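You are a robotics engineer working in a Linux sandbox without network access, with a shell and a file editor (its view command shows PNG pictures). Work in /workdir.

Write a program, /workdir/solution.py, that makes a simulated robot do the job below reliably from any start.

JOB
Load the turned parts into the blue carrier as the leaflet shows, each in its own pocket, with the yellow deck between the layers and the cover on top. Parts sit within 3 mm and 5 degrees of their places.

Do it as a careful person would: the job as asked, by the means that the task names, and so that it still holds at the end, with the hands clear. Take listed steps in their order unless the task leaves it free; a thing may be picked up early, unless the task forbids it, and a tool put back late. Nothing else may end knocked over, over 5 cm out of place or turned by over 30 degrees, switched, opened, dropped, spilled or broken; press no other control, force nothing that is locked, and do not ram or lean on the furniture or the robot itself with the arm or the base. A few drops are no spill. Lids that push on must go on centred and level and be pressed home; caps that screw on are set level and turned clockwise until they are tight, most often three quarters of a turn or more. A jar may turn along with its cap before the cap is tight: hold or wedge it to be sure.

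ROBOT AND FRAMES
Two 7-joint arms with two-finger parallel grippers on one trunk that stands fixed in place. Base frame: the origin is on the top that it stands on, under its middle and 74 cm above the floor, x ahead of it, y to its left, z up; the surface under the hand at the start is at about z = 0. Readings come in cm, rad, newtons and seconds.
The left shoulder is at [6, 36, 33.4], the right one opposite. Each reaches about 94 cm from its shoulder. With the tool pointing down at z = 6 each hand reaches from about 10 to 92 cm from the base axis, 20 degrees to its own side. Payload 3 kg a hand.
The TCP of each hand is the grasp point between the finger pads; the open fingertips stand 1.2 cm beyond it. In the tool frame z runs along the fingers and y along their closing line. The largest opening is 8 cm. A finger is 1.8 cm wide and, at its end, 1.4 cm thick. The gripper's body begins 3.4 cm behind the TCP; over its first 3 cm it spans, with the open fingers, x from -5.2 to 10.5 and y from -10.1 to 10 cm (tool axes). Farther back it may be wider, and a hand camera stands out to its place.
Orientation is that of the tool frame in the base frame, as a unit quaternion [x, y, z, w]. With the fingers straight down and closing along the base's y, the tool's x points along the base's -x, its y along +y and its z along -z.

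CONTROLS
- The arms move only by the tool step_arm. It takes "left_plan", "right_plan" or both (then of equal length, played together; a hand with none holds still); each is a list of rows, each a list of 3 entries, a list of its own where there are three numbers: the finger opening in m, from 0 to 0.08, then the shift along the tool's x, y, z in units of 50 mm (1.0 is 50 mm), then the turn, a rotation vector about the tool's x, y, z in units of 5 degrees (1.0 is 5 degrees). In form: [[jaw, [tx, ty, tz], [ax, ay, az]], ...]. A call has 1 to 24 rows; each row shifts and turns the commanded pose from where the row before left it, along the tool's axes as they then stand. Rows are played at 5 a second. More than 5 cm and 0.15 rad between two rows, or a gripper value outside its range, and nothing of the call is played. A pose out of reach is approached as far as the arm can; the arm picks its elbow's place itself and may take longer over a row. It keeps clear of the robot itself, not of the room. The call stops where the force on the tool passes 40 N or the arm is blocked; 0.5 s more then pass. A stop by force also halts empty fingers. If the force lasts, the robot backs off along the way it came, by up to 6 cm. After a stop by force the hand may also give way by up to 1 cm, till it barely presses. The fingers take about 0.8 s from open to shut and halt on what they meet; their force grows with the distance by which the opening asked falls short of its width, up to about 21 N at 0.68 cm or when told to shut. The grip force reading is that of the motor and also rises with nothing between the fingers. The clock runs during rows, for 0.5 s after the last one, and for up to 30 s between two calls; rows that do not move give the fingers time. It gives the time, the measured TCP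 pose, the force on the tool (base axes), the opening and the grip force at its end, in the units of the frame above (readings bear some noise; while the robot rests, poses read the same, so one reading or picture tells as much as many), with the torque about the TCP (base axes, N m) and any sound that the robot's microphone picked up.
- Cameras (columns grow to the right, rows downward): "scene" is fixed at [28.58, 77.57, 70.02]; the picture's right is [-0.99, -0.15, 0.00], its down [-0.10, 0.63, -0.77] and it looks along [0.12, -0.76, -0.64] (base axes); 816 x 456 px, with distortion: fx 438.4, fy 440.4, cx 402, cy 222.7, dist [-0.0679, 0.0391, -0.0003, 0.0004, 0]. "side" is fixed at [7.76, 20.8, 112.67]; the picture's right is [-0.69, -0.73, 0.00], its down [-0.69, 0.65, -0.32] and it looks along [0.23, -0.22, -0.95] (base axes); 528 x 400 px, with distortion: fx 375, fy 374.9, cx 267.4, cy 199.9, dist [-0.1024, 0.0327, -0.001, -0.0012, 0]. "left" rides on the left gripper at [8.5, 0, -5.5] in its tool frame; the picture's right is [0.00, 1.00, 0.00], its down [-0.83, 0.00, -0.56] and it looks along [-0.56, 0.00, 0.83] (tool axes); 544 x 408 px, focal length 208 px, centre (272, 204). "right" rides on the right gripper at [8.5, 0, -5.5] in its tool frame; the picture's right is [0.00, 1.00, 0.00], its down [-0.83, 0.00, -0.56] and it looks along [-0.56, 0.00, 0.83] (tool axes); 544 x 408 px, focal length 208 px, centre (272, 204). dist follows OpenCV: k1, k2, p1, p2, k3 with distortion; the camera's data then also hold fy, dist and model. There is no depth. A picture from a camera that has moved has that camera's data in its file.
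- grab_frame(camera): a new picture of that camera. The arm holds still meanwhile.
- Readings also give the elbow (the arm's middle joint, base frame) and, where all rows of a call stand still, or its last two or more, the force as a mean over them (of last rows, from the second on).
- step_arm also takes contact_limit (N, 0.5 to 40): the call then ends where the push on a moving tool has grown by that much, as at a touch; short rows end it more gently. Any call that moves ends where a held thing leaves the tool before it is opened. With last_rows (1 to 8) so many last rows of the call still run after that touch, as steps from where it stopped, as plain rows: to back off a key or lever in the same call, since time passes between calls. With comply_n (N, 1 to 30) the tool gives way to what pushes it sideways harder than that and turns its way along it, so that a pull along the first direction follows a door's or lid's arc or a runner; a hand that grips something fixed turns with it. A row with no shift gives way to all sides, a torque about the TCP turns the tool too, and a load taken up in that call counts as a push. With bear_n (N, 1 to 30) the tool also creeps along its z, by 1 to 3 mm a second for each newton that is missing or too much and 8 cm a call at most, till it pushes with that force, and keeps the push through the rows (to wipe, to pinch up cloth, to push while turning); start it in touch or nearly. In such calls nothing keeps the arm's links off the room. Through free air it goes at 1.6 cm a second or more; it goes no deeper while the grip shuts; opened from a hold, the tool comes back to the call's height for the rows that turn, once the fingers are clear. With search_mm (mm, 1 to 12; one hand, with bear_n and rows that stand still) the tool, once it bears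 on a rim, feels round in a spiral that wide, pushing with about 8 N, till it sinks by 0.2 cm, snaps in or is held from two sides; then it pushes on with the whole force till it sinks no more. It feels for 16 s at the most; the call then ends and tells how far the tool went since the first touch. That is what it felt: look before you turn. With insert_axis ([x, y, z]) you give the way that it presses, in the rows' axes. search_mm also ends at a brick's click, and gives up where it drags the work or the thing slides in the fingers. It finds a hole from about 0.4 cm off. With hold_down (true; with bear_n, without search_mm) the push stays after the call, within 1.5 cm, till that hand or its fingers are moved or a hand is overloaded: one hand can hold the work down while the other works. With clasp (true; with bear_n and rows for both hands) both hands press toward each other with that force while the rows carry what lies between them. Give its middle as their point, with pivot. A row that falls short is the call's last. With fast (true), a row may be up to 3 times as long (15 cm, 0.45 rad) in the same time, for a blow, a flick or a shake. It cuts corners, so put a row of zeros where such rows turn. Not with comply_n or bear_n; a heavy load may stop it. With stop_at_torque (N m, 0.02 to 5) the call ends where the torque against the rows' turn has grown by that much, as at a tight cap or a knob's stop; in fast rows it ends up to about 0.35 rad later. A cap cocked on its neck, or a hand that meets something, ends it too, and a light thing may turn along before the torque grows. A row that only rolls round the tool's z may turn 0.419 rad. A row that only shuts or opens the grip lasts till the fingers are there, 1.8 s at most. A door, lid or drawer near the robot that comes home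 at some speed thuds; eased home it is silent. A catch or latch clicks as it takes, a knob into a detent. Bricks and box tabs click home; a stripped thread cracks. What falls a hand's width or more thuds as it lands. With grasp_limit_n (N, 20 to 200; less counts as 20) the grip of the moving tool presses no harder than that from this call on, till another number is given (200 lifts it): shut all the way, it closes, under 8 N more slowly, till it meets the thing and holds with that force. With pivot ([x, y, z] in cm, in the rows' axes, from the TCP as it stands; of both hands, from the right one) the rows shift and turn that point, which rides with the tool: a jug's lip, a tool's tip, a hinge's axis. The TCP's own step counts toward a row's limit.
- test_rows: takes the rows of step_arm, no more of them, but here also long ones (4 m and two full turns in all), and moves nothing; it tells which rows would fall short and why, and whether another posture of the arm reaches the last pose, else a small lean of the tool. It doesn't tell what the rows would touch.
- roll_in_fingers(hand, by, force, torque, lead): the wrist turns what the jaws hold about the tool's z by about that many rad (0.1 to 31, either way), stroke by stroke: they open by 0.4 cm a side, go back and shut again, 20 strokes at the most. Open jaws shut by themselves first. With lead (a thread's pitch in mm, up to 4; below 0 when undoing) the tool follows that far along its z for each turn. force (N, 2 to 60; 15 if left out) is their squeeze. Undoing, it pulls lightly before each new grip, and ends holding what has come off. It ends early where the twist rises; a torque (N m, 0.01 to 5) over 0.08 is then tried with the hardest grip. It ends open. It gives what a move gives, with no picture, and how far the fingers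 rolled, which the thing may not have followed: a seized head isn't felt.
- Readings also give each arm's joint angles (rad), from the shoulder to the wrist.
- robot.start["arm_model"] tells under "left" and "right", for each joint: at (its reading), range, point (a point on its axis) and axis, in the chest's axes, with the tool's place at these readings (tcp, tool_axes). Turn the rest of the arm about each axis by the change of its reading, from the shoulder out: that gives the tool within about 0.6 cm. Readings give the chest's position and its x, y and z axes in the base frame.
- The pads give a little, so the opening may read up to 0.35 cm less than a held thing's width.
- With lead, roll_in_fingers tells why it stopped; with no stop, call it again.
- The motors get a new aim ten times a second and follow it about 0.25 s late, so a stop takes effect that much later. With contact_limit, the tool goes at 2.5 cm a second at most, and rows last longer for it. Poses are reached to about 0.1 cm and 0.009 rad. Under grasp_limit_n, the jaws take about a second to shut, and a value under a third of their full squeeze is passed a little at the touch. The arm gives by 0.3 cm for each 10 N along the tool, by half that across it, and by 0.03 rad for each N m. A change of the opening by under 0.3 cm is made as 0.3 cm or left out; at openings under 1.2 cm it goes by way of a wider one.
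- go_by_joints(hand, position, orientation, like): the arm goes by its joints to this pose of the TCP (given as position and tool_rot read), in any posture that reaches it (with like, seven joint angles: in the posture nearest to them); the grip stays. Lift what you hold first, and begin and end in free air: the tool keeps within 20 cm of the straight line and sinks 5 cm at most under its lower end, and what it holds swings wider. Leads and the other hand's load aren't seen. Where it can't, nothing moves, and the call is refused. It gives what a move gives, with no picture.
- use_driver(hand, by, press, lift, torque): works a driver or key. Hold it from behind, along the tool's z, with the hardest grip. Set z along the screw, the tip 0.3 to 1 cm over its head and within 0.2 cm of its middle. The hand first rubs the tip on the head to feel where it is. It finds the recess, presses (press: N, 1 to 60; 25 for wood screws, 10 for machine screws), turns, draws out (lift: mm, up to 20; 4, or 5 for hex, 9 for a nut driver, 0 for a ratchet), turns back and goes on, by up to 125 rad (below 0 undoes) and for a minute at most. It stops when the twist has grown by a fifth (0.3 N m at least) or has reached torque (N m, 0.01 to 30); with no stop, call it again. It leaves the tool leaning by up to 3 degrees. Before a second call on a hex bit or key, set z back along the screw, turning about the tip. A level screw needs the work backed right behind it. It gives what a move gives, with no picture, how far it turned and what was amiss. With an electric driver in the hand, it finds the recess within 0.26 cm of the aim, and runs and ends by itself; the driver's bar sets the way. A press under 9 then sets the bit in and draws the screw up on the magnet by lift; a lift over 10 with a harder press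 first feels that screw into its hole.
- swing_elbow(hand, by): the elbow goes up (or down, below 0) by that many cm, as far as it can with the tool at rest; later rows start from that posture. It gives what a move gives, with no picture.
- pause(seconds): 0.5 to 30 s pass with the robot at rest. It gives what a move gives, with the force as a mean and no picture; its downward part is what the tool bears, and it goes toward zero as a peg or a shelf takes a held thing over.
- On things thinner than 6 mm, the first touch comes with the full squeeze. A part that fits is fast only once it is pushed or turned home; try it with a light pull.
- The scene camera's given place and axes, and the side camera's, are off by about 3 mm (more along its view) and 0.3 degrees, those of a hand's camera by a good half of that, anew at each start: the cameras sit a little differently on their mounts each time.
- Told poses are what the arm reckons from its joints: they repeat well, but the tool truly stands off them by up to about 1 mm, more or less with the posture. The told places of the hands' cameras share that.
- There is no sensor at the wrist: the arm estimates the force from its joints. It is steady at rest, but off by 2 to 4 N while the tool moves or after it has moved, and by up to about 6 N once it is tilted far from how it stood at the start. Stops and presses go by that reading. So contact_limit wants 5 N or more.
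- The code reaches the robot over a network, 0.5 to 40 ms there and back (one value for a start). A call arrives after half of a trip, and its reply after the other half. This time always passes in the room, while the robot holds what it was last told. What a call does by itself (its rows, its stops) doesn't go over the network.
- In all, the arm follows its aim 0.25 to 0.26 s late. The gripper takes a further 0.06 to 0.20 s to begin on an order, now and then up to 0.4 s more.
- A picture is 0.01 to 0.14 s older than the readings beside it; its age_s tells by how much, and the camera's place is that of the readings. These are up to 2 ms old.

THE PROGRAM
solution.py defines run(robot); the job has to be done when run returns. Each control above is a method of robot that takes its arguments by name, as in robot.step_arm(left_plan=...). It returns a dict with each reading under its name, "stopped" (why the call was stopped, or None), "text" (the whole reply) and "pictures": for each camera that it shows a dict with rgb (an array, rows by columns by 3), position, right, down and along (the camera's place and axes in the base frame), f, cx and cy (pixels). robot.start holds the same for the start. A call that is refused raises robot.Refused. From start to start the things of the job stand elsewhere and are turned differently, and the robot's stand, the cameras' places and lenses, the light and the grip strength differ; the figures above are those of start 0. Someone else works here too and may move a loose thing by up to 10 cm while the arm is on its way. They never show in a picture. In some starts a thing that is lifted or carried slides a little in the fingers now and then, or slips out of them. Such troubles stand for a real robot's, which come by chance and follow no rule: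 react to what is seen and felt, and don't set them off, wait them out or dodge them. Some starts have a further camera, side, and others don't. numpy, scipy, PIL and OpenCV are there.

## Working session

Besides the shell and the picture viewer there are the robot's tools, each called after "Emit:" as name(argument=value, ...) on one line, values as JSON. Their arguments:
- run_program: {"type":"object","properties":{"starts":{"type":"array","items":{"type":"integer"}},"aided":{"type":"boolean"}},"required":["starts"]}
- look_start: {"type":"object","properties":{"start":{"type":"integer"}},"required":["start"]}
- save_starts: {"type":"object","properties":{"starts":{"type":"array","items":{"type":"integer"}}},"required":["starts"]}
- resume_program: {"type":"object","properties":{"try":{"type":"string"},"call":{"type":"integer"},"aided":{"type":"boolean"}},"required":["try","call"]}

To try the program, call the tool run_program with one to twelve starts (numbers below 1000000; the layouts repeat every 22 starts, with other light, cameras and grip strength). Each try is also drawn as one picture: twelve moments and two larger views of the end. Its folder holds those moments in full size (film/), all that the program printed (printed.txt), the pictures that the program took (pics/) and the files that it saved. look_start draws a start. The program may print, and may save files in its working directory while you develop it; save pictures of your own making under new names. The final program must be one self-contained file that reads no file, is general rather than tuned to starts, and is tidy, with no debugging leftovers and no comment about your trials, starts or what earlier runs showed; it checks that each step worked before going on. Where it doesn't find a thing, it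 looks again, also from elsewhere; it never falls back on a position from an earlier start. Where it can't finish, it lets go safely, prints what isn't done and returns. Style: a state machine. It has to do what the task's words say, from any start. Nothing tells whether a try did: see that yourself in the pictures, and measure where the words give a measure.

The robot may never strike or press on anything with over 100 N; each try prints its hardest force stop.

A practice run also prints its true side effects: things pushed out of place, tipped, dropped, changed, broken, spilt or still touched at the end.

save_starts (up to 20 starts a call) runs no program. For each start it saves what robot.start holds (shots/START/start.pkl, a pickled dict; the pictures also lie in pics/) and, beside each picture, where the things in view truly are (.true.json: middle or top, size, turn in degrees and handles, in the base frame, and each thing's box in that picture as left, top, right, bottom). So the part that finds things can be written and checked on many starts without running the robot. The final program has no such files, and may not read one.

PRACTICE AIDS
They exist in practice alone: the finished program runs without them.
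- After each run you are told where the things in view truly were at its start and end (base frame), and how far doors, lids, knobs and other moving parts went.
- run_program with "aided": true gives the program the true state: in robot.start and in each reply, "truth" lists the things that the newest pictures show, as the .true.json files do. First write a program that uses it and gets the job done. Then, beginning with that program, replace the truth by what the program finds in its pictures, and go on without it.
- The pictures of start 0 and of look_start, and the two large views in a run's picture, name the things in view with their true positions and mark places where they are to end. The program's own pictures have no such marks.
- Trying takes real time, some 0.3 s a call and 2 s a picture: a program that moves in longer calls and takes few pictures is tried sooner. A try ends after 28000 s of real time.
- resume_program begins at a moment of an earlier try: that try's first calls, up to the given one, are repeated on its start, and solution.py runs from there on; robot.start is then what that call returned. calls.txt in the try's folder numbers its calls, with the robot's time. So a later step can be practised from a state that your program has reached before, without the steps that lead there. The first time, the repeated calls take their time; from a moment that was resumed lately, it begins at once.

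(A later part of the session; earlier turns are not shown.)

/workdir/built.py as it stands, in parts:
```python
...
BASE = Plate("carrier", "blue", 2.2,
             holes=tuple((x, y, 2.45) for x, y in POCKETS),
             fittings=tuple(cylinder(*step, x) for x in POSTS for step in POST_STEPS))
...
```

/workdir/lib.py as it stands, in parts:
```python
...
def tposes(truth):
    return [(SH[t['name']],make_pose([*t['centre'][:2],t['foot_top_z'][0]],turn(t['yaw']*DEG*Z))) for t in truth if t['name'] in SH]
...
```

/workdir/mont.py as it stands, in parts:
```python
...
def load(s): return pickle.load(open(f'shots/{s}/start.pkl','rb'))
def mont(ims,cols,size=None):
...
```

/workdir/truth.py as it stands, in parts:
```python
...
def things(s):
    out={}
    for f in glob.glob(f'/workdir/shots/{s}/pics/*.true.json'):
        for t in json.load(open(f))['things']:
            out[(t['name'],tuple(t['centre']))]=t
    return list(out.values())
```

```bash
cd /workdir && cat src/g_job.py
```

```text
# --------------------------------------------------------------------------------------------
# The job
# --------------------------------------------------------------------------------------------

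PARKING = (-52 * DEG, 37.0, 33.0, 30 * DEG)    # bearing, radius, height, pitch
SURVEY_POSES = ((-5 * DEG, 47.0, 33.0, 25 * DEG), (28 * DEG, 50.0, 33.0, 15 * DEG),
                (60 * DEG, 40.0, 33.0, 30 * DEG))
SEATED_WITHIN = 0.25
MOST_SURVEYS = 8
MOST_STEPS = 400


class State(Enum):
    BEGIN = auto()
    SURVEY = auto()
    CHOOSE = auto()
    APPROACH = auto()
    GRASP = auto()
    CARRY = auto()
    INSERT = auto()
    RELEASE = auto()
    SET_DOWN = auto()
    LOST = auto()
    CHECK = auto()
    FINISH = auto()
    END = auto()


class Job:
    """The state machine: each state has a method of its name, which returns the next state."""

    def __init__(self, robot):
        self.robot = robot
        self.arms = [Arm(robot, "left"), Arm(robot, "right")]
        self.world = World(self.arms)
        self.planner = Planner(self.world)
        self.thing = None       # the thing that is being worked on
        self.goal = None        # where the tool is to go next
        self.in_hand = None     # the thing's pose in the tool's frame while it is held
        self.checked = 0        # how many layers were seen to be complete
        self.surveys = 0
        self.misses = 0

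    def run(self):
        state = State.BEGIN
        for _ in range(MOST_STEPS):
            if state is State.FINISH:
                break
            state = getattr(self, state.name.lower())()
        self.finish()

    # Helpers ---------------------------------------------------------------------------------

    def load(self, arm):
        return self.thing if self.in_hand is not None and arm is self.arm else None

    def still_held(self):
        return abs(self.arm.width - self.thing.shape.grip_width + 0.1) < 0.45

    def rise(self, arm, height=TRAVEL_HEIGHT):
        if arm.pose[2, 3] < height - 0.5:
            arm.move(at_height(arm.aim, height))

    def swing(self, arm, pose, posture=None):
        """Rise, and go to a pose over the things. Tells whether the arm got there."""
        if posture is None:
            posture = arm.chain.solve(pose)[0][0]
        self.rise(arm)
        load = self.load(arm)
        if load:
            load.pose = arm.pose @ self.in_hand
        return all(arm.swing(*leg) for leg in self.planner.route(arm, pose, posture, load))

    def park(self, arm):
        parking = arm.posed(*PARKING)
        return norm(difference(arm.pose, parking)) < 1.0 or self.swing(arm, parking)

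    def travel(self, arm, pose, posture=None):
        """Swing an arm to a pose, once the other one is out of its way."""
        return all(self.park(other) for other in self.arms if other is not arm) and self.swing(arm, pose, posture)

    def look(self, arm):
        view = arm.look()
        if self.load(arm):
            self.thing.pose = view.tool @ self.in_hand
        return view

    def overview(self, arm, place):
        """A view straight down on a place, from high up."""
        offset = place - arm.foot
        radius = np.clip(norm(offset[:2]) + 9, 36, 60)
        self.travel(arm, arm.posed(arm.chain.inward * heading(offset), radius, 28.0, 30 * DEG))
        return self.look(arm)

    def track(self, thing, views, spread=ON_TABLE):
        """Measure a thing where it should be. Tells whether it is there."""
        fit = self.world.measure(thing, views, spread)
        if not fit.good:
            fit = self.world.measure(thing, views, spread, (14, 8, 4, 2))
        if fit.good:
            self.world.put(thing, fit.pose)
        return fit.good

    def is_seated(self, thing, seat, views):
        """Whether the views show a thing of this kind sitting properly in a seat."""
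        wanted = thing.pose = self.world.seat_pose(seat)
        fit = max((self.world.measure(thing, [view], NO_TURN) for view in views),
                  key=lambda fit: (fit.good, fit.count * fit.share))
        miss = difference(fit.pose, wanted)
        return fit.good and norm(miss[:2]) < 0.3 and abs(miss[2]) < 0.45

    # States ----------------------------------------------------------------------------------

    def begin(self):
        """Bring both hands up, back and apart."""
        for arm in self.arms:
            self.rise(arm, 33.0)
            offset = (arm.pose[:3, 3] - arm.foot) * [1, 1, 0]
            arm.move(shifted(arm.aim, -max(0.0, norm(offset) - 45) * unit(offset)), step=4.5)
        return State.SURVEY

    def survey(self):
        """Look over the whole table with both hands, and find everything anew."""
        self.surveys += 1
        if self.surveys > MOST_SURVEYS:
            return State.FINISH
        aside = np.array([12 * DEG, -4.0, 0, 0]) * (0, 1, -1)[(self.surveys - 1) % 3]
        views = []
        for arm in sorted(self.arms, key=lambda arm: arm is not self.arm):
            arm.set_jaw(8.0)
            own = []
            for pose in (*(np.array(SURVEY_POSES[::-1]) + aside), PARKING):
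                self.travel(arm, arm.posed(*pose))
                own.append(arm.look())
            arm.calibrate(own)
            views += own

        world = self.world
        world.things = []
        for shape in (COVER, DECK):
            for seat in (None, PLATE_SEATS[shape]):
                pose = world.find_plate(shape, views, seat.pose[2, 3] if seat else 0.0)
                if pose is not None:
                    world.things.append(Thing(shape, pose, seat))
                    break
        top = world.gauge()
        pose = top.pose @ inverse(top.seat.pose) if top else world.find_plate(BASE, views)
        if pose is None:
            return State.SURVEY
        world.things.append(Thing(BASE, pose))
        covered = next((index + 1 for index, layer in enumerate(LAYERS) if top and top.seat in layer), 0)
        for index, layer in enumerate(LAYERS[:covered + 1]):
            for seat in layer:
                thing = Thing(seat.shape, world.seat_pose(seat), seat)
                if not world.occupant(seat) and (index < covered or self.is_seated(thing, seat, views)):
                    world.things.append(thing)
        world.add_loose_parts(views)
        world.map_clutter(views)
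        self.checked = min(self.checked, covered) if not covered else covered
        return State.CHOOSE

    def choose(self):
        """Pick the thing of the lowest open layer that is easiest to take."""
        seats = self.world.open_seats()
        complete = next((index for index, layer in enumerate(LAYERS) if seats and seats[0] in layer), len(LAYERS))
        if self.checked < complete:
            return State.CHECK
        if not seats:
            return State.FINISH
        wanted = [thing for thing in self.world.things
                  if not thing.seat and any(seat.shape is thing.shape for seat in seats)]
        able = {shape: self.planner.able_to_seat(thing) for shape, thing in {t.shape: t for t in wanted}.items()}
        goals = []
        for pitched in (False, True):
            for thing, arm in product(wanted, self.arms):
                goal = self.planner.grasp(thing, arm, pitched)
                if goal:
                    goal.cost += 1.0 * (arm is not self.arm) + 8.0 * (arm not in able[thing.shape])
                    goals.append(goal)
            if any(goal.cost < 3.5 for goal in goals):
                break
        if not goals:
            return State.SURVEY
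        self.goal = min(goals, key=lambda goal: goal.cost)
        self.arm, self.thing, self.misses = self.goal.arm, self.goal.target, 0
        return State.APPROACH

    def approach(self):
        """Go over the thing and see whether it is still there."""
        arm, thing = self.arm, self.thing
        arm.set_jaw(thing.shape.grip_width + APPROACH_GAP)
        if not self.travel(arm, self.goal.hover, self.goal.posture):
            return State.CHOOSE
        self.hover_view = self.look(arm)
        planned = thing.pose
        if not self.track(thing, [self.hover_view]):
            return State.SURVEY
        if norm(thing.place - planned[:3, 3]) > 1.0:
            return State.CHOOSE
        self.goal.tool = displaced(self.goal.tool, difference(thing.pose, planned) * [1, 1, 0, 0, 0, isinstance(thing.shape, Plate)])
        return State.GRASP

    def grasp(self):
        """Go down round the thing, see that it is between the fingers, grip it and lift it."""
        arm, thing = self.arm, self.thing
        if not arm.feel(self.goal.tool):
            self.rise(arm)
            return State.CHOOSE
        view = self.look(arm)
        if not self.track(thing, [self.hover_view, view]):
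            self.rise(arm)
            return State.CHOOSE
        arm.set_jaw(0.0)
        if not self.still_held():
            return State.LOST
        self.in_hand = inverse(arm.pose) @ thing.pose
        self.in_hand[1, 3] = 0.0
        arm.move(shifted(arm.aim, 2 * Z), step=0.7)
        self.rise(arm)
        return State.CARRY if self.still_held() else State.LOST

    def update_hold(self, view):
        """Measure how the thing lies in the fingers. Tells whether it is seen there."""
        if not self.still_held() or not self.track(self.thing, [view], FREE):
            return False
        seen = inverse(view.tool) @ self.thing.pose
        shape = self.thing.shape
        if isinstance(shape, Part):
            slide = apply(seen, shape.height * Z) - apply(self.in_hand, shape.height * Z)
            if norm(slide[::2]) < 0.15 and tilt(inverse(seen) @ self.in_hand) < 2.5 * DEG:
                seen = shifted(self.in_hand, slide[1] * Y)
        self.in_hand = seen
        self.thing.pose = view.tool @ seen
        return True

    def seated_tool(self):
        """The tool's pose at which the held thing is in its seat, with the least turn from now."""
        seat = self.world.seat_pose(self.goal.target)
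        held = inverse(seat) @ self.arm.aim @ self.in_hand
        yaw = heading(held[:3, 0])
        if isinstance(self.thing.shape, Plate):
            yaw -= wrap(yaw, np.pi)
        return seat @ make_pose(rotation=turn(yaw * Z)) @ inverse(self.in_hand)

    def carry(self):
        """Take the held thing over a seat, and see where the carrier is now."""
        arm, thing = self.arm, self.thing
        straight = np.pi - tilt(self.in_hand) < 12 * DEG
        self.goal = self.planner.seating(arm, thing, self.in_hand) if straight else None
        if not self.goal:
            return State.SET_DOWN
        aside = -6.0 * self.goal.tool[:3, 0] * isinstance(thing.shape, Plate)
        self.travel(arm, shifted(self.goal.hover, aside), self.goal.posture)
        view = self.look(arm)
        if not self.update_hold(view):
            return State.SET_DOWN if self.still_held() else State.LOST
        gauge = self.world.gauge()
        planned = gauge.place
        if not self.track(gauge, [view]):
            return State.SET_DOWN
        return State.INSERT if norm(gauge.place - planned) < 1.0 else State.CARRY

    def insert(self):
        """Line the thing up just above its seat, and feel it down into it."""
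        arm, thing, seat = self.arm, self.thing, self.goal.target
        depth = seat.entry - seat.pose[2, 3]
        aside = -3.0 * arm.pose[:3, 0] * isinstance(thing.shape, Plate)
        arm.feel(shifted(self.seated_tool(), (depth + 1.2) * Z + aside))
        view = self.look(arm)
        if not self.update_hold(view) or not self.track(self.world.gauge(), [view]):
            self.rise(arm)
            return State.CARRY if self.still_held() else State.LOST
        home = self.seated_tool()
        arm.feel(shifted(home, (depth + 0.3) * Z), step=0.5)
        arm.feel(shifted(home, -0.3 * Z), step=0.3)
        if self.still_held() and arm.pose[2, 3] - home[2, 3] > SEATED_WITHIN:
            arm.play(arm.still_rows(2), bear_n=12, search_mm=3)
            arm.aim = arm.pose
        if not self.still_held():
            return State.LOST
        if arm.pose[2, 3] - home[2, 3] < SEATED_WITHIN:
            return State.RELEASE
        self.misses += 1
        self.rise(arm)
        return State.CARRY if self.misses < 3 else State.SET_DOWN

    def let_go(self, gap):
        self.arm.set_jaw(self.arm.width + gap)
        self.in_hand = None
        self.arm.move(shifted(self.arm.aim, 3 * Z), step=1.0)
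        self.rise(self.arm)

    def release(self):
        """Let go, and see that the thing stays in its seat."""
        self.let_go(RELEASE_GAP)
        view = self.look(self.arm)
        self.thing.seat = self.goal.target
        self.world.put(self.thing, self.world.seat_pose(self.thing.seat))
        if self.track(self.world.gauge(), [view]) and self.is_seated(self.thing, self.thing.seat, [view]):
            return State.CHOOSE
        return State.SURVEY

    def set_down(self):
        """Stand the held thing on a free spot, to take it anew from there."""
        arm, thing = self.arm, self.thing
        goal = self.planner.setting_down(arm, thing, self.in_hand)
        if not goal:
            return State.FINISH
        self.travel(arm, goal.hover, goal.posture)
        arm.feel(shifted(goal.tool, 1.5 * Z))
        arm.feel(shifted(goal.tool, -0.5 * Z), force=7.0, step=0.3)
        thing.pose = make_pose(apply(arm.pose, self.in_hand[:3, 3]) * [1, 1, 0])
        self.let_go(APPROACH_GAP)
        return State.CHOOSE

    def lost(self):
        """The fingers don't hold what they should: clear out, and look for it."""
        self.in_hand = None
        self.arm.set_jaw(self.thing.shape.grip_width + RELEASE_GAP)
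        self.rise(self.arm)
        return State.SURVEY

    def check(self):
        """See from above that all of a layer is in place, before anything covers it."""
        view = self.overview(self.arm, self.world.gauge().place)
        if not self.track(self.world.gauge(), [view]):
            return State.SURVEY
        if not all(self.is_seated(self.world.occupant(seat), seat, [view]) for seat in LAYERS[self.checked]):
            return State.SURVEY
        self.checked += 1
        return State.CHOOSE

    def finish(self):
        for arm in self.arms:
            self.park(arm)
        if self.checked == len(LAYERS):
            print("The carrier is loaded and covered.")
        else:
            missing = [seat.shape.name for layer in LAYERS for seat in layer if not self.world.occupant(seat)]
            print("Not done. Not in the carrier:", ", ".join(missing))


def run(robot):
    Job(robot).run()
```

View /workdir/start0/pics/000_scene.png

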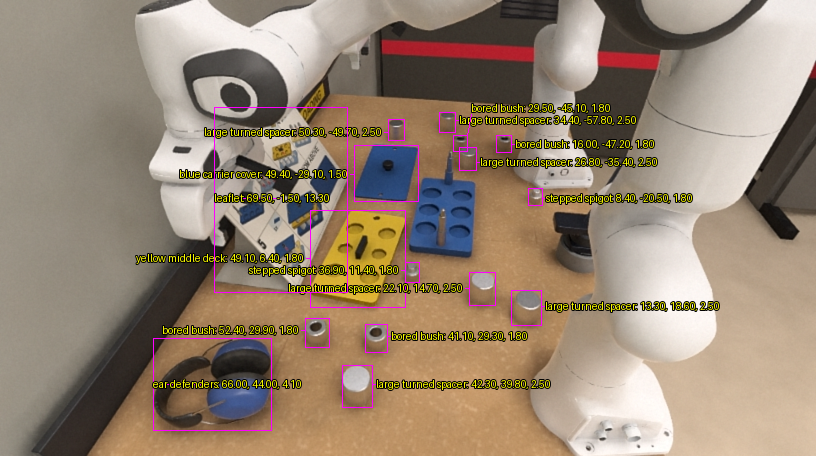

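```bash
cd /workdir && ls runs runs/008* | head -60; cat runs/008*/log.txt | head -90 | cut -c1-220; cat truth.py mont.py; python - <<'E'
import pickle
s=pickle.load(open('/workdir/shots/0/start.pkl','rb'))
print(s['arm_model'])
E
```

```text
runs:
003_start0
004_start0
005_start0
006_start0
007_start0
007_start1
007_start18
007_start20
007_start4
007_start8
008_start0

runs/008_start0:
calls.txt
film
film.png
log.txt
pics
printed.txt
rec.pkl
solution.py
BEGIN t=0 call 0
SURVEY t=3 call 3
   mounts [ 0.06 -0.23  0.03] [ 0.15  0.15 -0.27]
   16 cover(49.4,-29.2) deck(49.1,6.5) carrier(31.6,-10.0) spacer(13.3,18.6) spacer(34.1,-57.9) spigot(8.5,-20.4) spacer(22.0,14.8) spacer(42.4,39.8) bush(15.7,-47.4) spigot(37.0,11.4) spacer(50.3,-49.8) spacer(26.8,-35.
CHOOSE t=36 call 31
  > left spacer [42.36 39.81  3.86] yaw 6 pitch -0 cost 0.7 [3.36 7.63] [-0.11 -0.3  -0.    2.82  0.    0.62 -0.  ] cpu 0.4
APPROACH t=36 call 31
   fit#9 spacer 1 48 1.00  d [-0.12  0.01 -0.05] [-0.01 -0.01  3.55] true-err [-0.06  0.02  0.01] tilt 0
GRASP t=46 call 36
   feel left [42.24 39.82  3.86] True miss [ 0.01 -0.08  0.02] [ 0.01 -0.23  0.05] w 6.6 F [0.0, 1.7, 1.6]
   fit#10 spacer 2 91 0.95  d [ 0.04  0.   -0.09] [ 0.01 -0.08  3.24] true-err [-0.02  0.02 -0.08] tilt 0
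   width 4.77 in_hand [-0.01  0.    3.97]
CARRY t=59 call 42
   fit#11 spacer 1 29 0.94  d [ 0.06  0.06 -0.  ] [-0.45 -0.42 -0.  ] true-err [ 0.08  0.09 -0.08] tilt 0
   fit#11 carrier 1 119 0.98  d [-0.07  0.05  0.  ] [ 0.02 -0.03  0.21] true-err [ 0.03  0.04 -0.03] tilt 0
  > left spacer [35.62 -9.99  5.04] yaw -113 pitch -0 cost 0.2 [ 3.51 12.57] [ 1.    0.19 -0.    2.22  0.    0.73 -0.98] cpu 0.2
INSERT t=63 call 45
   feel left [35.56 -9.93  7.34] True miss [ 0.02  0.01 -0.  ] [ 0.15 -0.08 -0.  ] w 4.77 F [-0.9, 0.1, -0.4]
   fit#12 spacer 1 30 0.97  d [ 0.09  0.03 -0.03] [-0.62 -0.39 -0.  ] true-err [ 0.12  0.13 -0.13] tilt 0
   fit#12 carrier 1 70 0.95  d [0.04 0.   0.04] [ 0.03 -0.04  0.04] true-err [0.07 0.04 0.01] tilt 0
   feel left [35.59 -9.92  6.48] True miss [-0.01  0.01  0.04] [ 0.12 -0.03 -0.  ] w 4.77 F [0.0, 0.3, -0.3]
   stop step_arm ['contact_limit'] stopped in row 6 (left hand): the force on the tool changed by as much as was asked; the commanded pose now li
   feel left [35.59 -9.92  4.78] False miss [ 0.02 -0.02  0.22] [ 0.12 -0.03 -0.  ] w 4.77 F [0.0, 0.6, -2.1]
RELEASE t=72 call 50
   fit#13 carrier 1 151 0.97  d [-0.04  0.   -0.02] [-0.01 -0.01 -0.02] true-err [ 0.03  0.04 -0.01] tilt 0
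   fit#13 spacer 1 45 0.94  d [0.15 0.16 0.16] [0. 0. 0.] true-err [0.18 0.23 0.15] tilt 0
CHOOSE t=77 call 55
  > right spacer [ 50.26 -49.8    3.77] yaw 28 pitch -0 cost 1.2 [2.96 7.34] [-0.3  -0.02  0.    2.51  0.    0.65 -0.79] cpu 0.4
APPROACH t=77 call 55
   fit#14 spacer 1 48 1.00  d [-0.04  0.13 -0.05] [-0.    0.01 -3.25] true-err [-0.08  0.02 -0.09] tilt 0
GRASP t=86 call 61
   feel right [ 50.22 -49.68   3.77] True miss [0.07 0.07 0.01] [ 0.17 -0.2   0.06] w 6.6 F [-1.0, -0.2, 2.7]
   fit#15 spacer 2 94 0.98  d [-0.01 -0.04  0.06] [-0.01 -0.02  4.84] true-err [-0.09 -0.02 -0.03] tilt 0
   width 4.77 in_hand [0.13 0.   3.8 ]
CARRY t=99 call 67
   fit#16 spacer 1 25 0.83  d [-0.11  0.02  0.01] [-0.12 -0.03  0.  ] true-err [-0.02 -0.05 -0.01] tilt 0
   fit#16 carrier 1 154 0.95  d [-0.12 -0.03  0.04] [-0.    0.   -0.15] true-err [-0.09  0.01  0.03] tilt 0
  > right spacer [27.46 -9.89  4.88] yaw -224 pitch -0 cost 1.1 [ 2.31 17.48] [ 0.89 -0.39 -0.01  2.9  -0.    0.63 -1.49] cpu 0.3
INSERT t=103 call 70
   feel right [27.38 -9.87  7.22] True miss [ 0.05 -0.05 -0.02] [ 0.16 -0.28 -0.  ] w 4.77 F [-1.7, 1.3, 1.1]
   fit#17 spacer 1 29 0.97  d [-0.1   0.07 -0.  ] [0.12 0.15 0.01] true-err [-0.02 -0.06 -0.02] tilt 0
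   fit#17 carrier 1 115 0.97  d [-0.05  0.01 -0.01] [0.08 0.04 0.07] true-err [-0.13  0.02  0.02] tilt 0
   feel right [27.35 -9.86  6.31] True miss [ 0.11 -0.01 -0.05] [ 0.03  0.19 -0.11] w 4.77 F [-0.4, 0.6, 1.6]
   stop step_arm ['contact_limit'] stopped in row 4 (right hand): the force on the tool changed by as much as was asked; the commanded pose now l
   feel right [27.35 -9.86  4.61] False miss [ 0.09 -0.03  1.27] [ 0.14  0.15 -0.11] w 4.77 F [0.6, -0.4, -1.8]
   stop step_arm ['bear_n', 'search_mm'] stopped in row 2 (right hand): it sank and bears again, or is held from two sides; the commanded pose is now t
   bear: clock: 114.8
RELEASE t=115 call 76
   fit#18 carrier 1 151 0.96  d [ 0.01 -0.01  0.02] [-0.02 -0.01 -0.05] true-err [-0.12  0.01  0.03] tilt 0
   fit#18 spacer 1 46 0.96  d [ 0.01 -0.03  0.08] [0. 0. 0.] true-err [-0.01 -0.02  0.11] tilt 0
CHOOSE t=120 call 81
  > right spacer [22.   14.79  3.87] yaw -227 pitch -0 cost 0.1 [ 3.35 16.28] [ 1.27  0.16  0.    2.27  0.    0.71 -1.05] cpu 0.4
APPROACH t=120 call 81
   fit#19 spacer 1 48 1.00  d [ 0.   -0.05 -0.04] [ 0.    0.   -3.41] true-err [-0.1   0.04  0.04] tilt 0
GRASP t=124 call 85
   feel right [22.   14.74  3.87] True miss [ 0.03 -0.01 -0.04] [-0.1   0.05 -0.15] w 6.57 F [-2.5, 1.2, 2.6]
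   fit#20 spacer 2 92 0.96  d [-0.03 -0.   -0.06] [0.08 0.09 0.1 ] true-err [-0.13  0.03 -0.02] tilt 0
   width 4.74 in_hand [-0.03  0.    3.89]
CARRY t=136 call 91
SET_DOWN t=136 call 91
   feel right [27.02 21.46  5.39] True miss [-0.1   0.06  0.11] [-0.02 -0.11 -0.04] w 4.74 F [-2.5, 0.9, 0.8]
   stop step_arm ['contact_limit'] stopped in row 7 (right hand): the force on the tool changed by as much as was asked; the commanded pose now l
   feel right [27.02 21.46  3.39] False miss [-0.1   0.05  0.47] [-0.02 -0.11 -0.04] w 4.74 F [-2.7, 0.7, -0.7]
CHOOSE t=150 call 97
  > right spacer [26.91 21.54  3.8 ] yaw -245 pitch -0 cost 0.0 [ 2.42 18.91] [ 1.22  0.36  0.    1.97  0.    0.81 -0.79] cpu 0.3
APPROACH t=150 call 97
   fit#21 spacer 1 48 1.00  d [-0.03 -0.01 -0.06] [-0.    0.   -3.48] true-err [-0.02  0.04 -0.06] tilt 0
GRASP t=153 call 101
   feel right [26.88 21.54  3.8 ] True miss [-0.06 -0.06 -0.04] [0.22 0.13 0.14] w 6.54 F [-1.6, -0.3, 4.1]
   fit#22 spacer 2 91 0.95  d [-0.04 -0.04  0.01] [0.06 0.02 0.03] true-err [-0.06 -0.   -0.05] tilt 0
   width 4.77 in_hand [-0.04  0.    3.84]
CARRY t=165 call 107
SET_DOWN t=165 call 107
   feel right [27.01 21.48  5.34] True miss [ 0.03 -0.03  0.04] [ 0.05  0.03 -0.21] w 4.77 F [-1.1, -0.3, -0.2]
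   stop step_arm ['contact_limit'] stopped in row 7 (right hand): the force on the tool changed by as much as was asked; the commanded pose now l
   feel right [27.01 21.48  3.34] False miss [ 0.06 -0.01  0.43] [0.05 0.03 0.3 ] w 4.77 F [-0.7, -0.1, -1.4]
CHOOSE t=178 call 113
  > right spacer [27.06 21.49  3.8 ] yaw -245 pitch -0 cost 0.0 [ 2.49 19.03] [ 1.22  0.36  0.    1.97  0.    0.81 -0.79] cpu 0.3
APPROACH t=178 call 113
   fit#23 spacer 1 48 1.00  d [-0.03  0.02 -0.07] [-0.   -0.   -0.04] true-err [-0.07  0.01 -0.07] tilt 0
GRASP t=181 call 117
   feel right [27.03 21.51  3.8 ] True miss [ 0.02  0.03 -0.01] [-0.06 -0.1   0.29] w 6.57 F [-2.6, 1.4, 3.1]
   fit#24 spacer 2 94 0.98  d [-0.02 -0.02 -0.01] [ 0.09  0.06 -3.37] true-err [-0.09 -0.02 -0.09] tilt 0
   width 4.77 in_hand [0.03 0.   3.9 ]
CARRY t=193 call 123
SET_DOWN t=193 call 123
   feel right [26.98 21.53  5.4 ] True miss [-0.06  0.03 -0.04] [ 0.09  0.06 -0.16] w 4.77 F [-1.6, 0.6, 0.0]
   stop step_arm ['contact_limit'] stopped in row 7 (right hand): the force on the tool changed by as much as was asked; the commanded pose now l
   feel right [26.98 21.53  3.4 ] False miss [-0.06  0.02  0.39] [ 0.09  0.06 -0.16] w 4.77 F [-0.3, 0.1, -0.5]
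CHOOSE t=206 call 129
import json,glob
def things(s):
    out={}
    for f in glob.glob(f'/workdir/shots/{s}/pics/*.true.json'):
        for t in json.load(open(f))['things']:
            out[(t['name'],tuple(t['centre']))]=t
    return list(out.values())
import pickle,sys,cv2,numpy as np
def load(s): return pickle.load(open(f'shots/{s}/start.pkl','rb'))
def mont(ims,cols,size=None):
    if size is None: size=(max(i.shape[1] for i in ims),max(i.shape[0] for i in ims))
    rows=(len(ims)+cols-1)//cols
    out=np.zeros((rows*size[1],cols*size[0],3),np.uint8)
    for k,i in enumerate(ims):
        s=min(size[0]/i.shape[1],size[1]/i.shape[0])
        j=cv2.resize(i,(int(i.shape[1]*s),int(i.shape[0]*s)),interpolation=cv2.INTER_AREA if s<1 else cv2.INTER_CUBIC)
        out[k//cols*size[1]:k//cols*size[1]+j.shape[0],k%cols*size[0]:k%cols*size[0]+j.shape[1]]=j
    return out
if __name__=='__main__':
    cam=sys.argv[1]; a,b=int(sys.argv[2]),int(sys.argv[3])
    ims=[]
    for s in range(a,b):
        d=load(s)
        if cam in d['pictures']:
            im=d['pictures'][cam]['rgb'][:,:,::-1].copy()
            cv2.putText(im,str(s),(5,25),0,0.9,(0,255,0),2); ims.append(im)
    cv2.imwrite(sys.argv[4],mont(ims,3,(660,440)))
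{'left': {'at': [0.06091, 0.01361, 0.01012, 2.11255, -0.00017, 1.01456, 0.07138], 'range': [[-2.86234, 2.86234], [-1.72788, 1.72788], [-2.86234, 2.86234], [0.10472, 3.03687], [-2.86234, 2.86234], [-0.57596, 3.12414], [-3.64774, 2.07694]], 'point': [[6.0, 36.0, 0.0], [6.0, 36.0, 0.0], [6.43, 35.97, 31.6], [14.66, 35.39, 31.49], [51.54, 32.76, 18.25], [51.54, 32.76, 18.25], [60.33, 32.13, 7.56]], 'axis': [[0.0, 0.0, -1.0], [0.0609, 0.9981, 0.0], [-0.0135, 0.0008, -0.9999], [0.0711, 0.9975, -0.0001], [-0.8476, 0.0605, 0.5273], [0.0712, 0.9975, 0.0], [-0.0008, 0.0, 1.0]], 'slides': [False, False, False, False, False, False, False], 'tcp': [60.33, 32.13, -2.44], 'tool_axes': [[-1.0, -0.0001, -0.0008], [-0.0001, 1.0, 0.0], [0.0008, 0.0, -1.0]]}, 'right': {'at': [0.15446, -0.16371, 0.09599, 2.20854, 0.01466, 1.09589, 0.24173], 'range': [[-2.86234, 2.86234], [-1.72788, 1.72788], [-2.86234, 2.86234], [0.10472, 3.03687], [-2.86234, 2.86234], [-0.57596, 3.12414], [-3.64774, 2.07694]], 'point': [[6.0, -36.0, 0.0], [6.0, -36.0, 0.0], [0.91, -36.79, 31.18], [8.8, -34.76, 32.52], [45.59, -25.57, 22.3], [45.59, -25.57, 22.3], [54.14, -23.48, 11.6]], 'axis': [[0.0, 0.0, 1.0], [-0.1539, 0.9881, 0.0], [-0.161, -0.0251, 0.9866], [-0.2466, 0.969, -0.0156], [0.8637, 0.2124, -0.4571], [-0.2402, 0.9707, -0.0026], [0.0009, -0.0025, -1.0]], 'slides': [False, False, False, False, False, False, False], 'tcp': [54.15, -23.5, 1.6], 'tool_axes': [[-1.0, -0.0008, -0.0009], [-0.0008, 1.0, -0.0025], [0.0009, -0.0025, -1.0]]}}
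```

```bash
cd /workdir && python - <<'E'
from lib import *
from mont import load
from truth import things
for s in range(22):
    T=tposes(things(s)); b=[p for a,p in T if a is BASE]
    print(s, b[0][:2,3] if b else None, end='; ')
ims=[]
for s in (17,18,21,8):
    d=load(s); ims.append(d['pictures']['scene']['rgb'][:,:,::-1].copy()); print(s,d['pictures']['scene']['position'])
cv2.imwrite('tmp/m.png',mont(ims,2))
E
```

```text
0 None; 1 None; 2 None; 3 None; 4 None; 5 None; 6 [31.5 10. ]; 7 [31.5 10. ]; 8 None; 9 None; 10 None; 11 [ 31.5 -20. ]; 12 [31.5 10. ]; 13 [31.5 10. ]; 14 [31.5 10. ]; 15 None; 16 None; 17 None; 18 [31.5 20. ]; 19 None; 20 None; 21 [31.5 20. ]; 17 [ 32.09 -81.    96.15]
18 [ 71.46 145.68 138.06]
21 [ 20.68 127.54  95.57]
8 [  27.48 -101.83   66.04]
```

View /workdir/tmp/m.png

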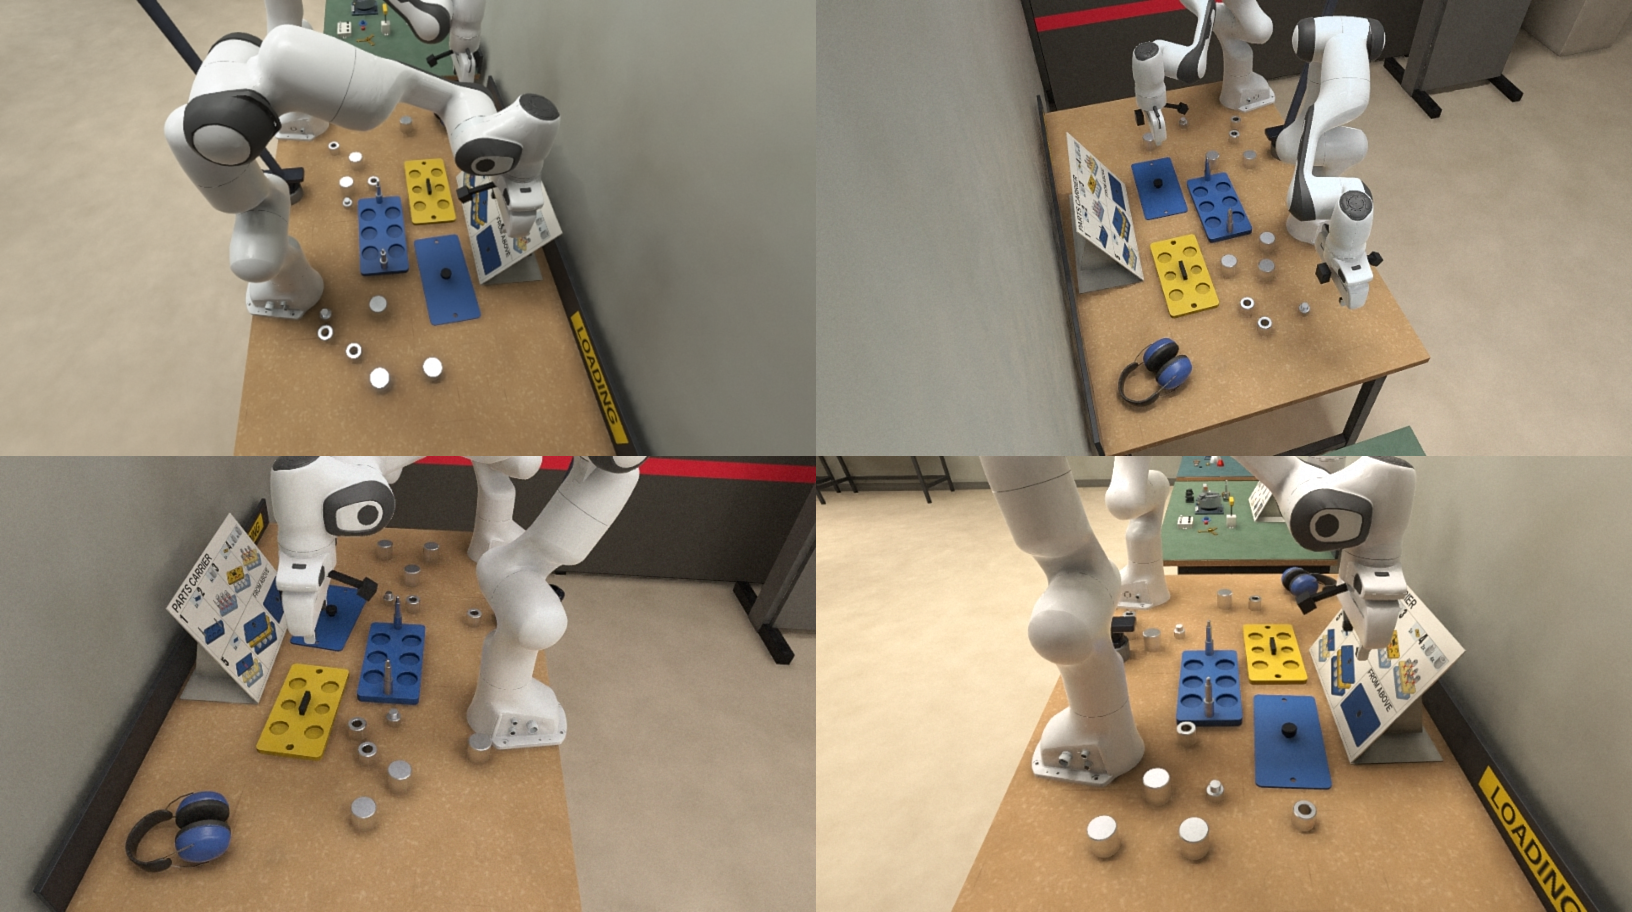

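```bash
cd /workdir && python - <<'E'
from lib import *
from mont import load
def hit(s,u,v,z):
    p=load(s)['pictures']['scene']; K=np.array([[p['f'],0,p['cx']],[0,p.get('fy',p['f']),p['cy']],[0,0,1]])
    n=cv2.undistortPoints(np.array([[[u,v]]],float),K,np.array(p.get('dist',[0]*5),float))[0,0]
    d=n[0]*np.array(p['right'])+n[1]*np.array(p['down'])+np.array(p['along']); e=np.array(p['position'])
    return e+d*(z-e[2])/d[2]
print(hit(18,1352-816,104,-74),hit(18,1046-816,113,0),hit(18,1200-816,92,0),hit(18,1428-816,357,0))
print(hit(21,600,618-456,-74),hit(21,730,620-456,-74),hit(21,400,531-456,0))
E
```

```text
[ -95.607 -108.119  -74.   ] [ 81.049 -50.871   0.   ] [ 18.839 -45.651   0.   ] [-5.892 89.458  0.   ]
[ -56.995 -108.164  -74.   ] [-122.466 -112.773  -74.   ] [ 36.97  -49.318  -0.   ]
```

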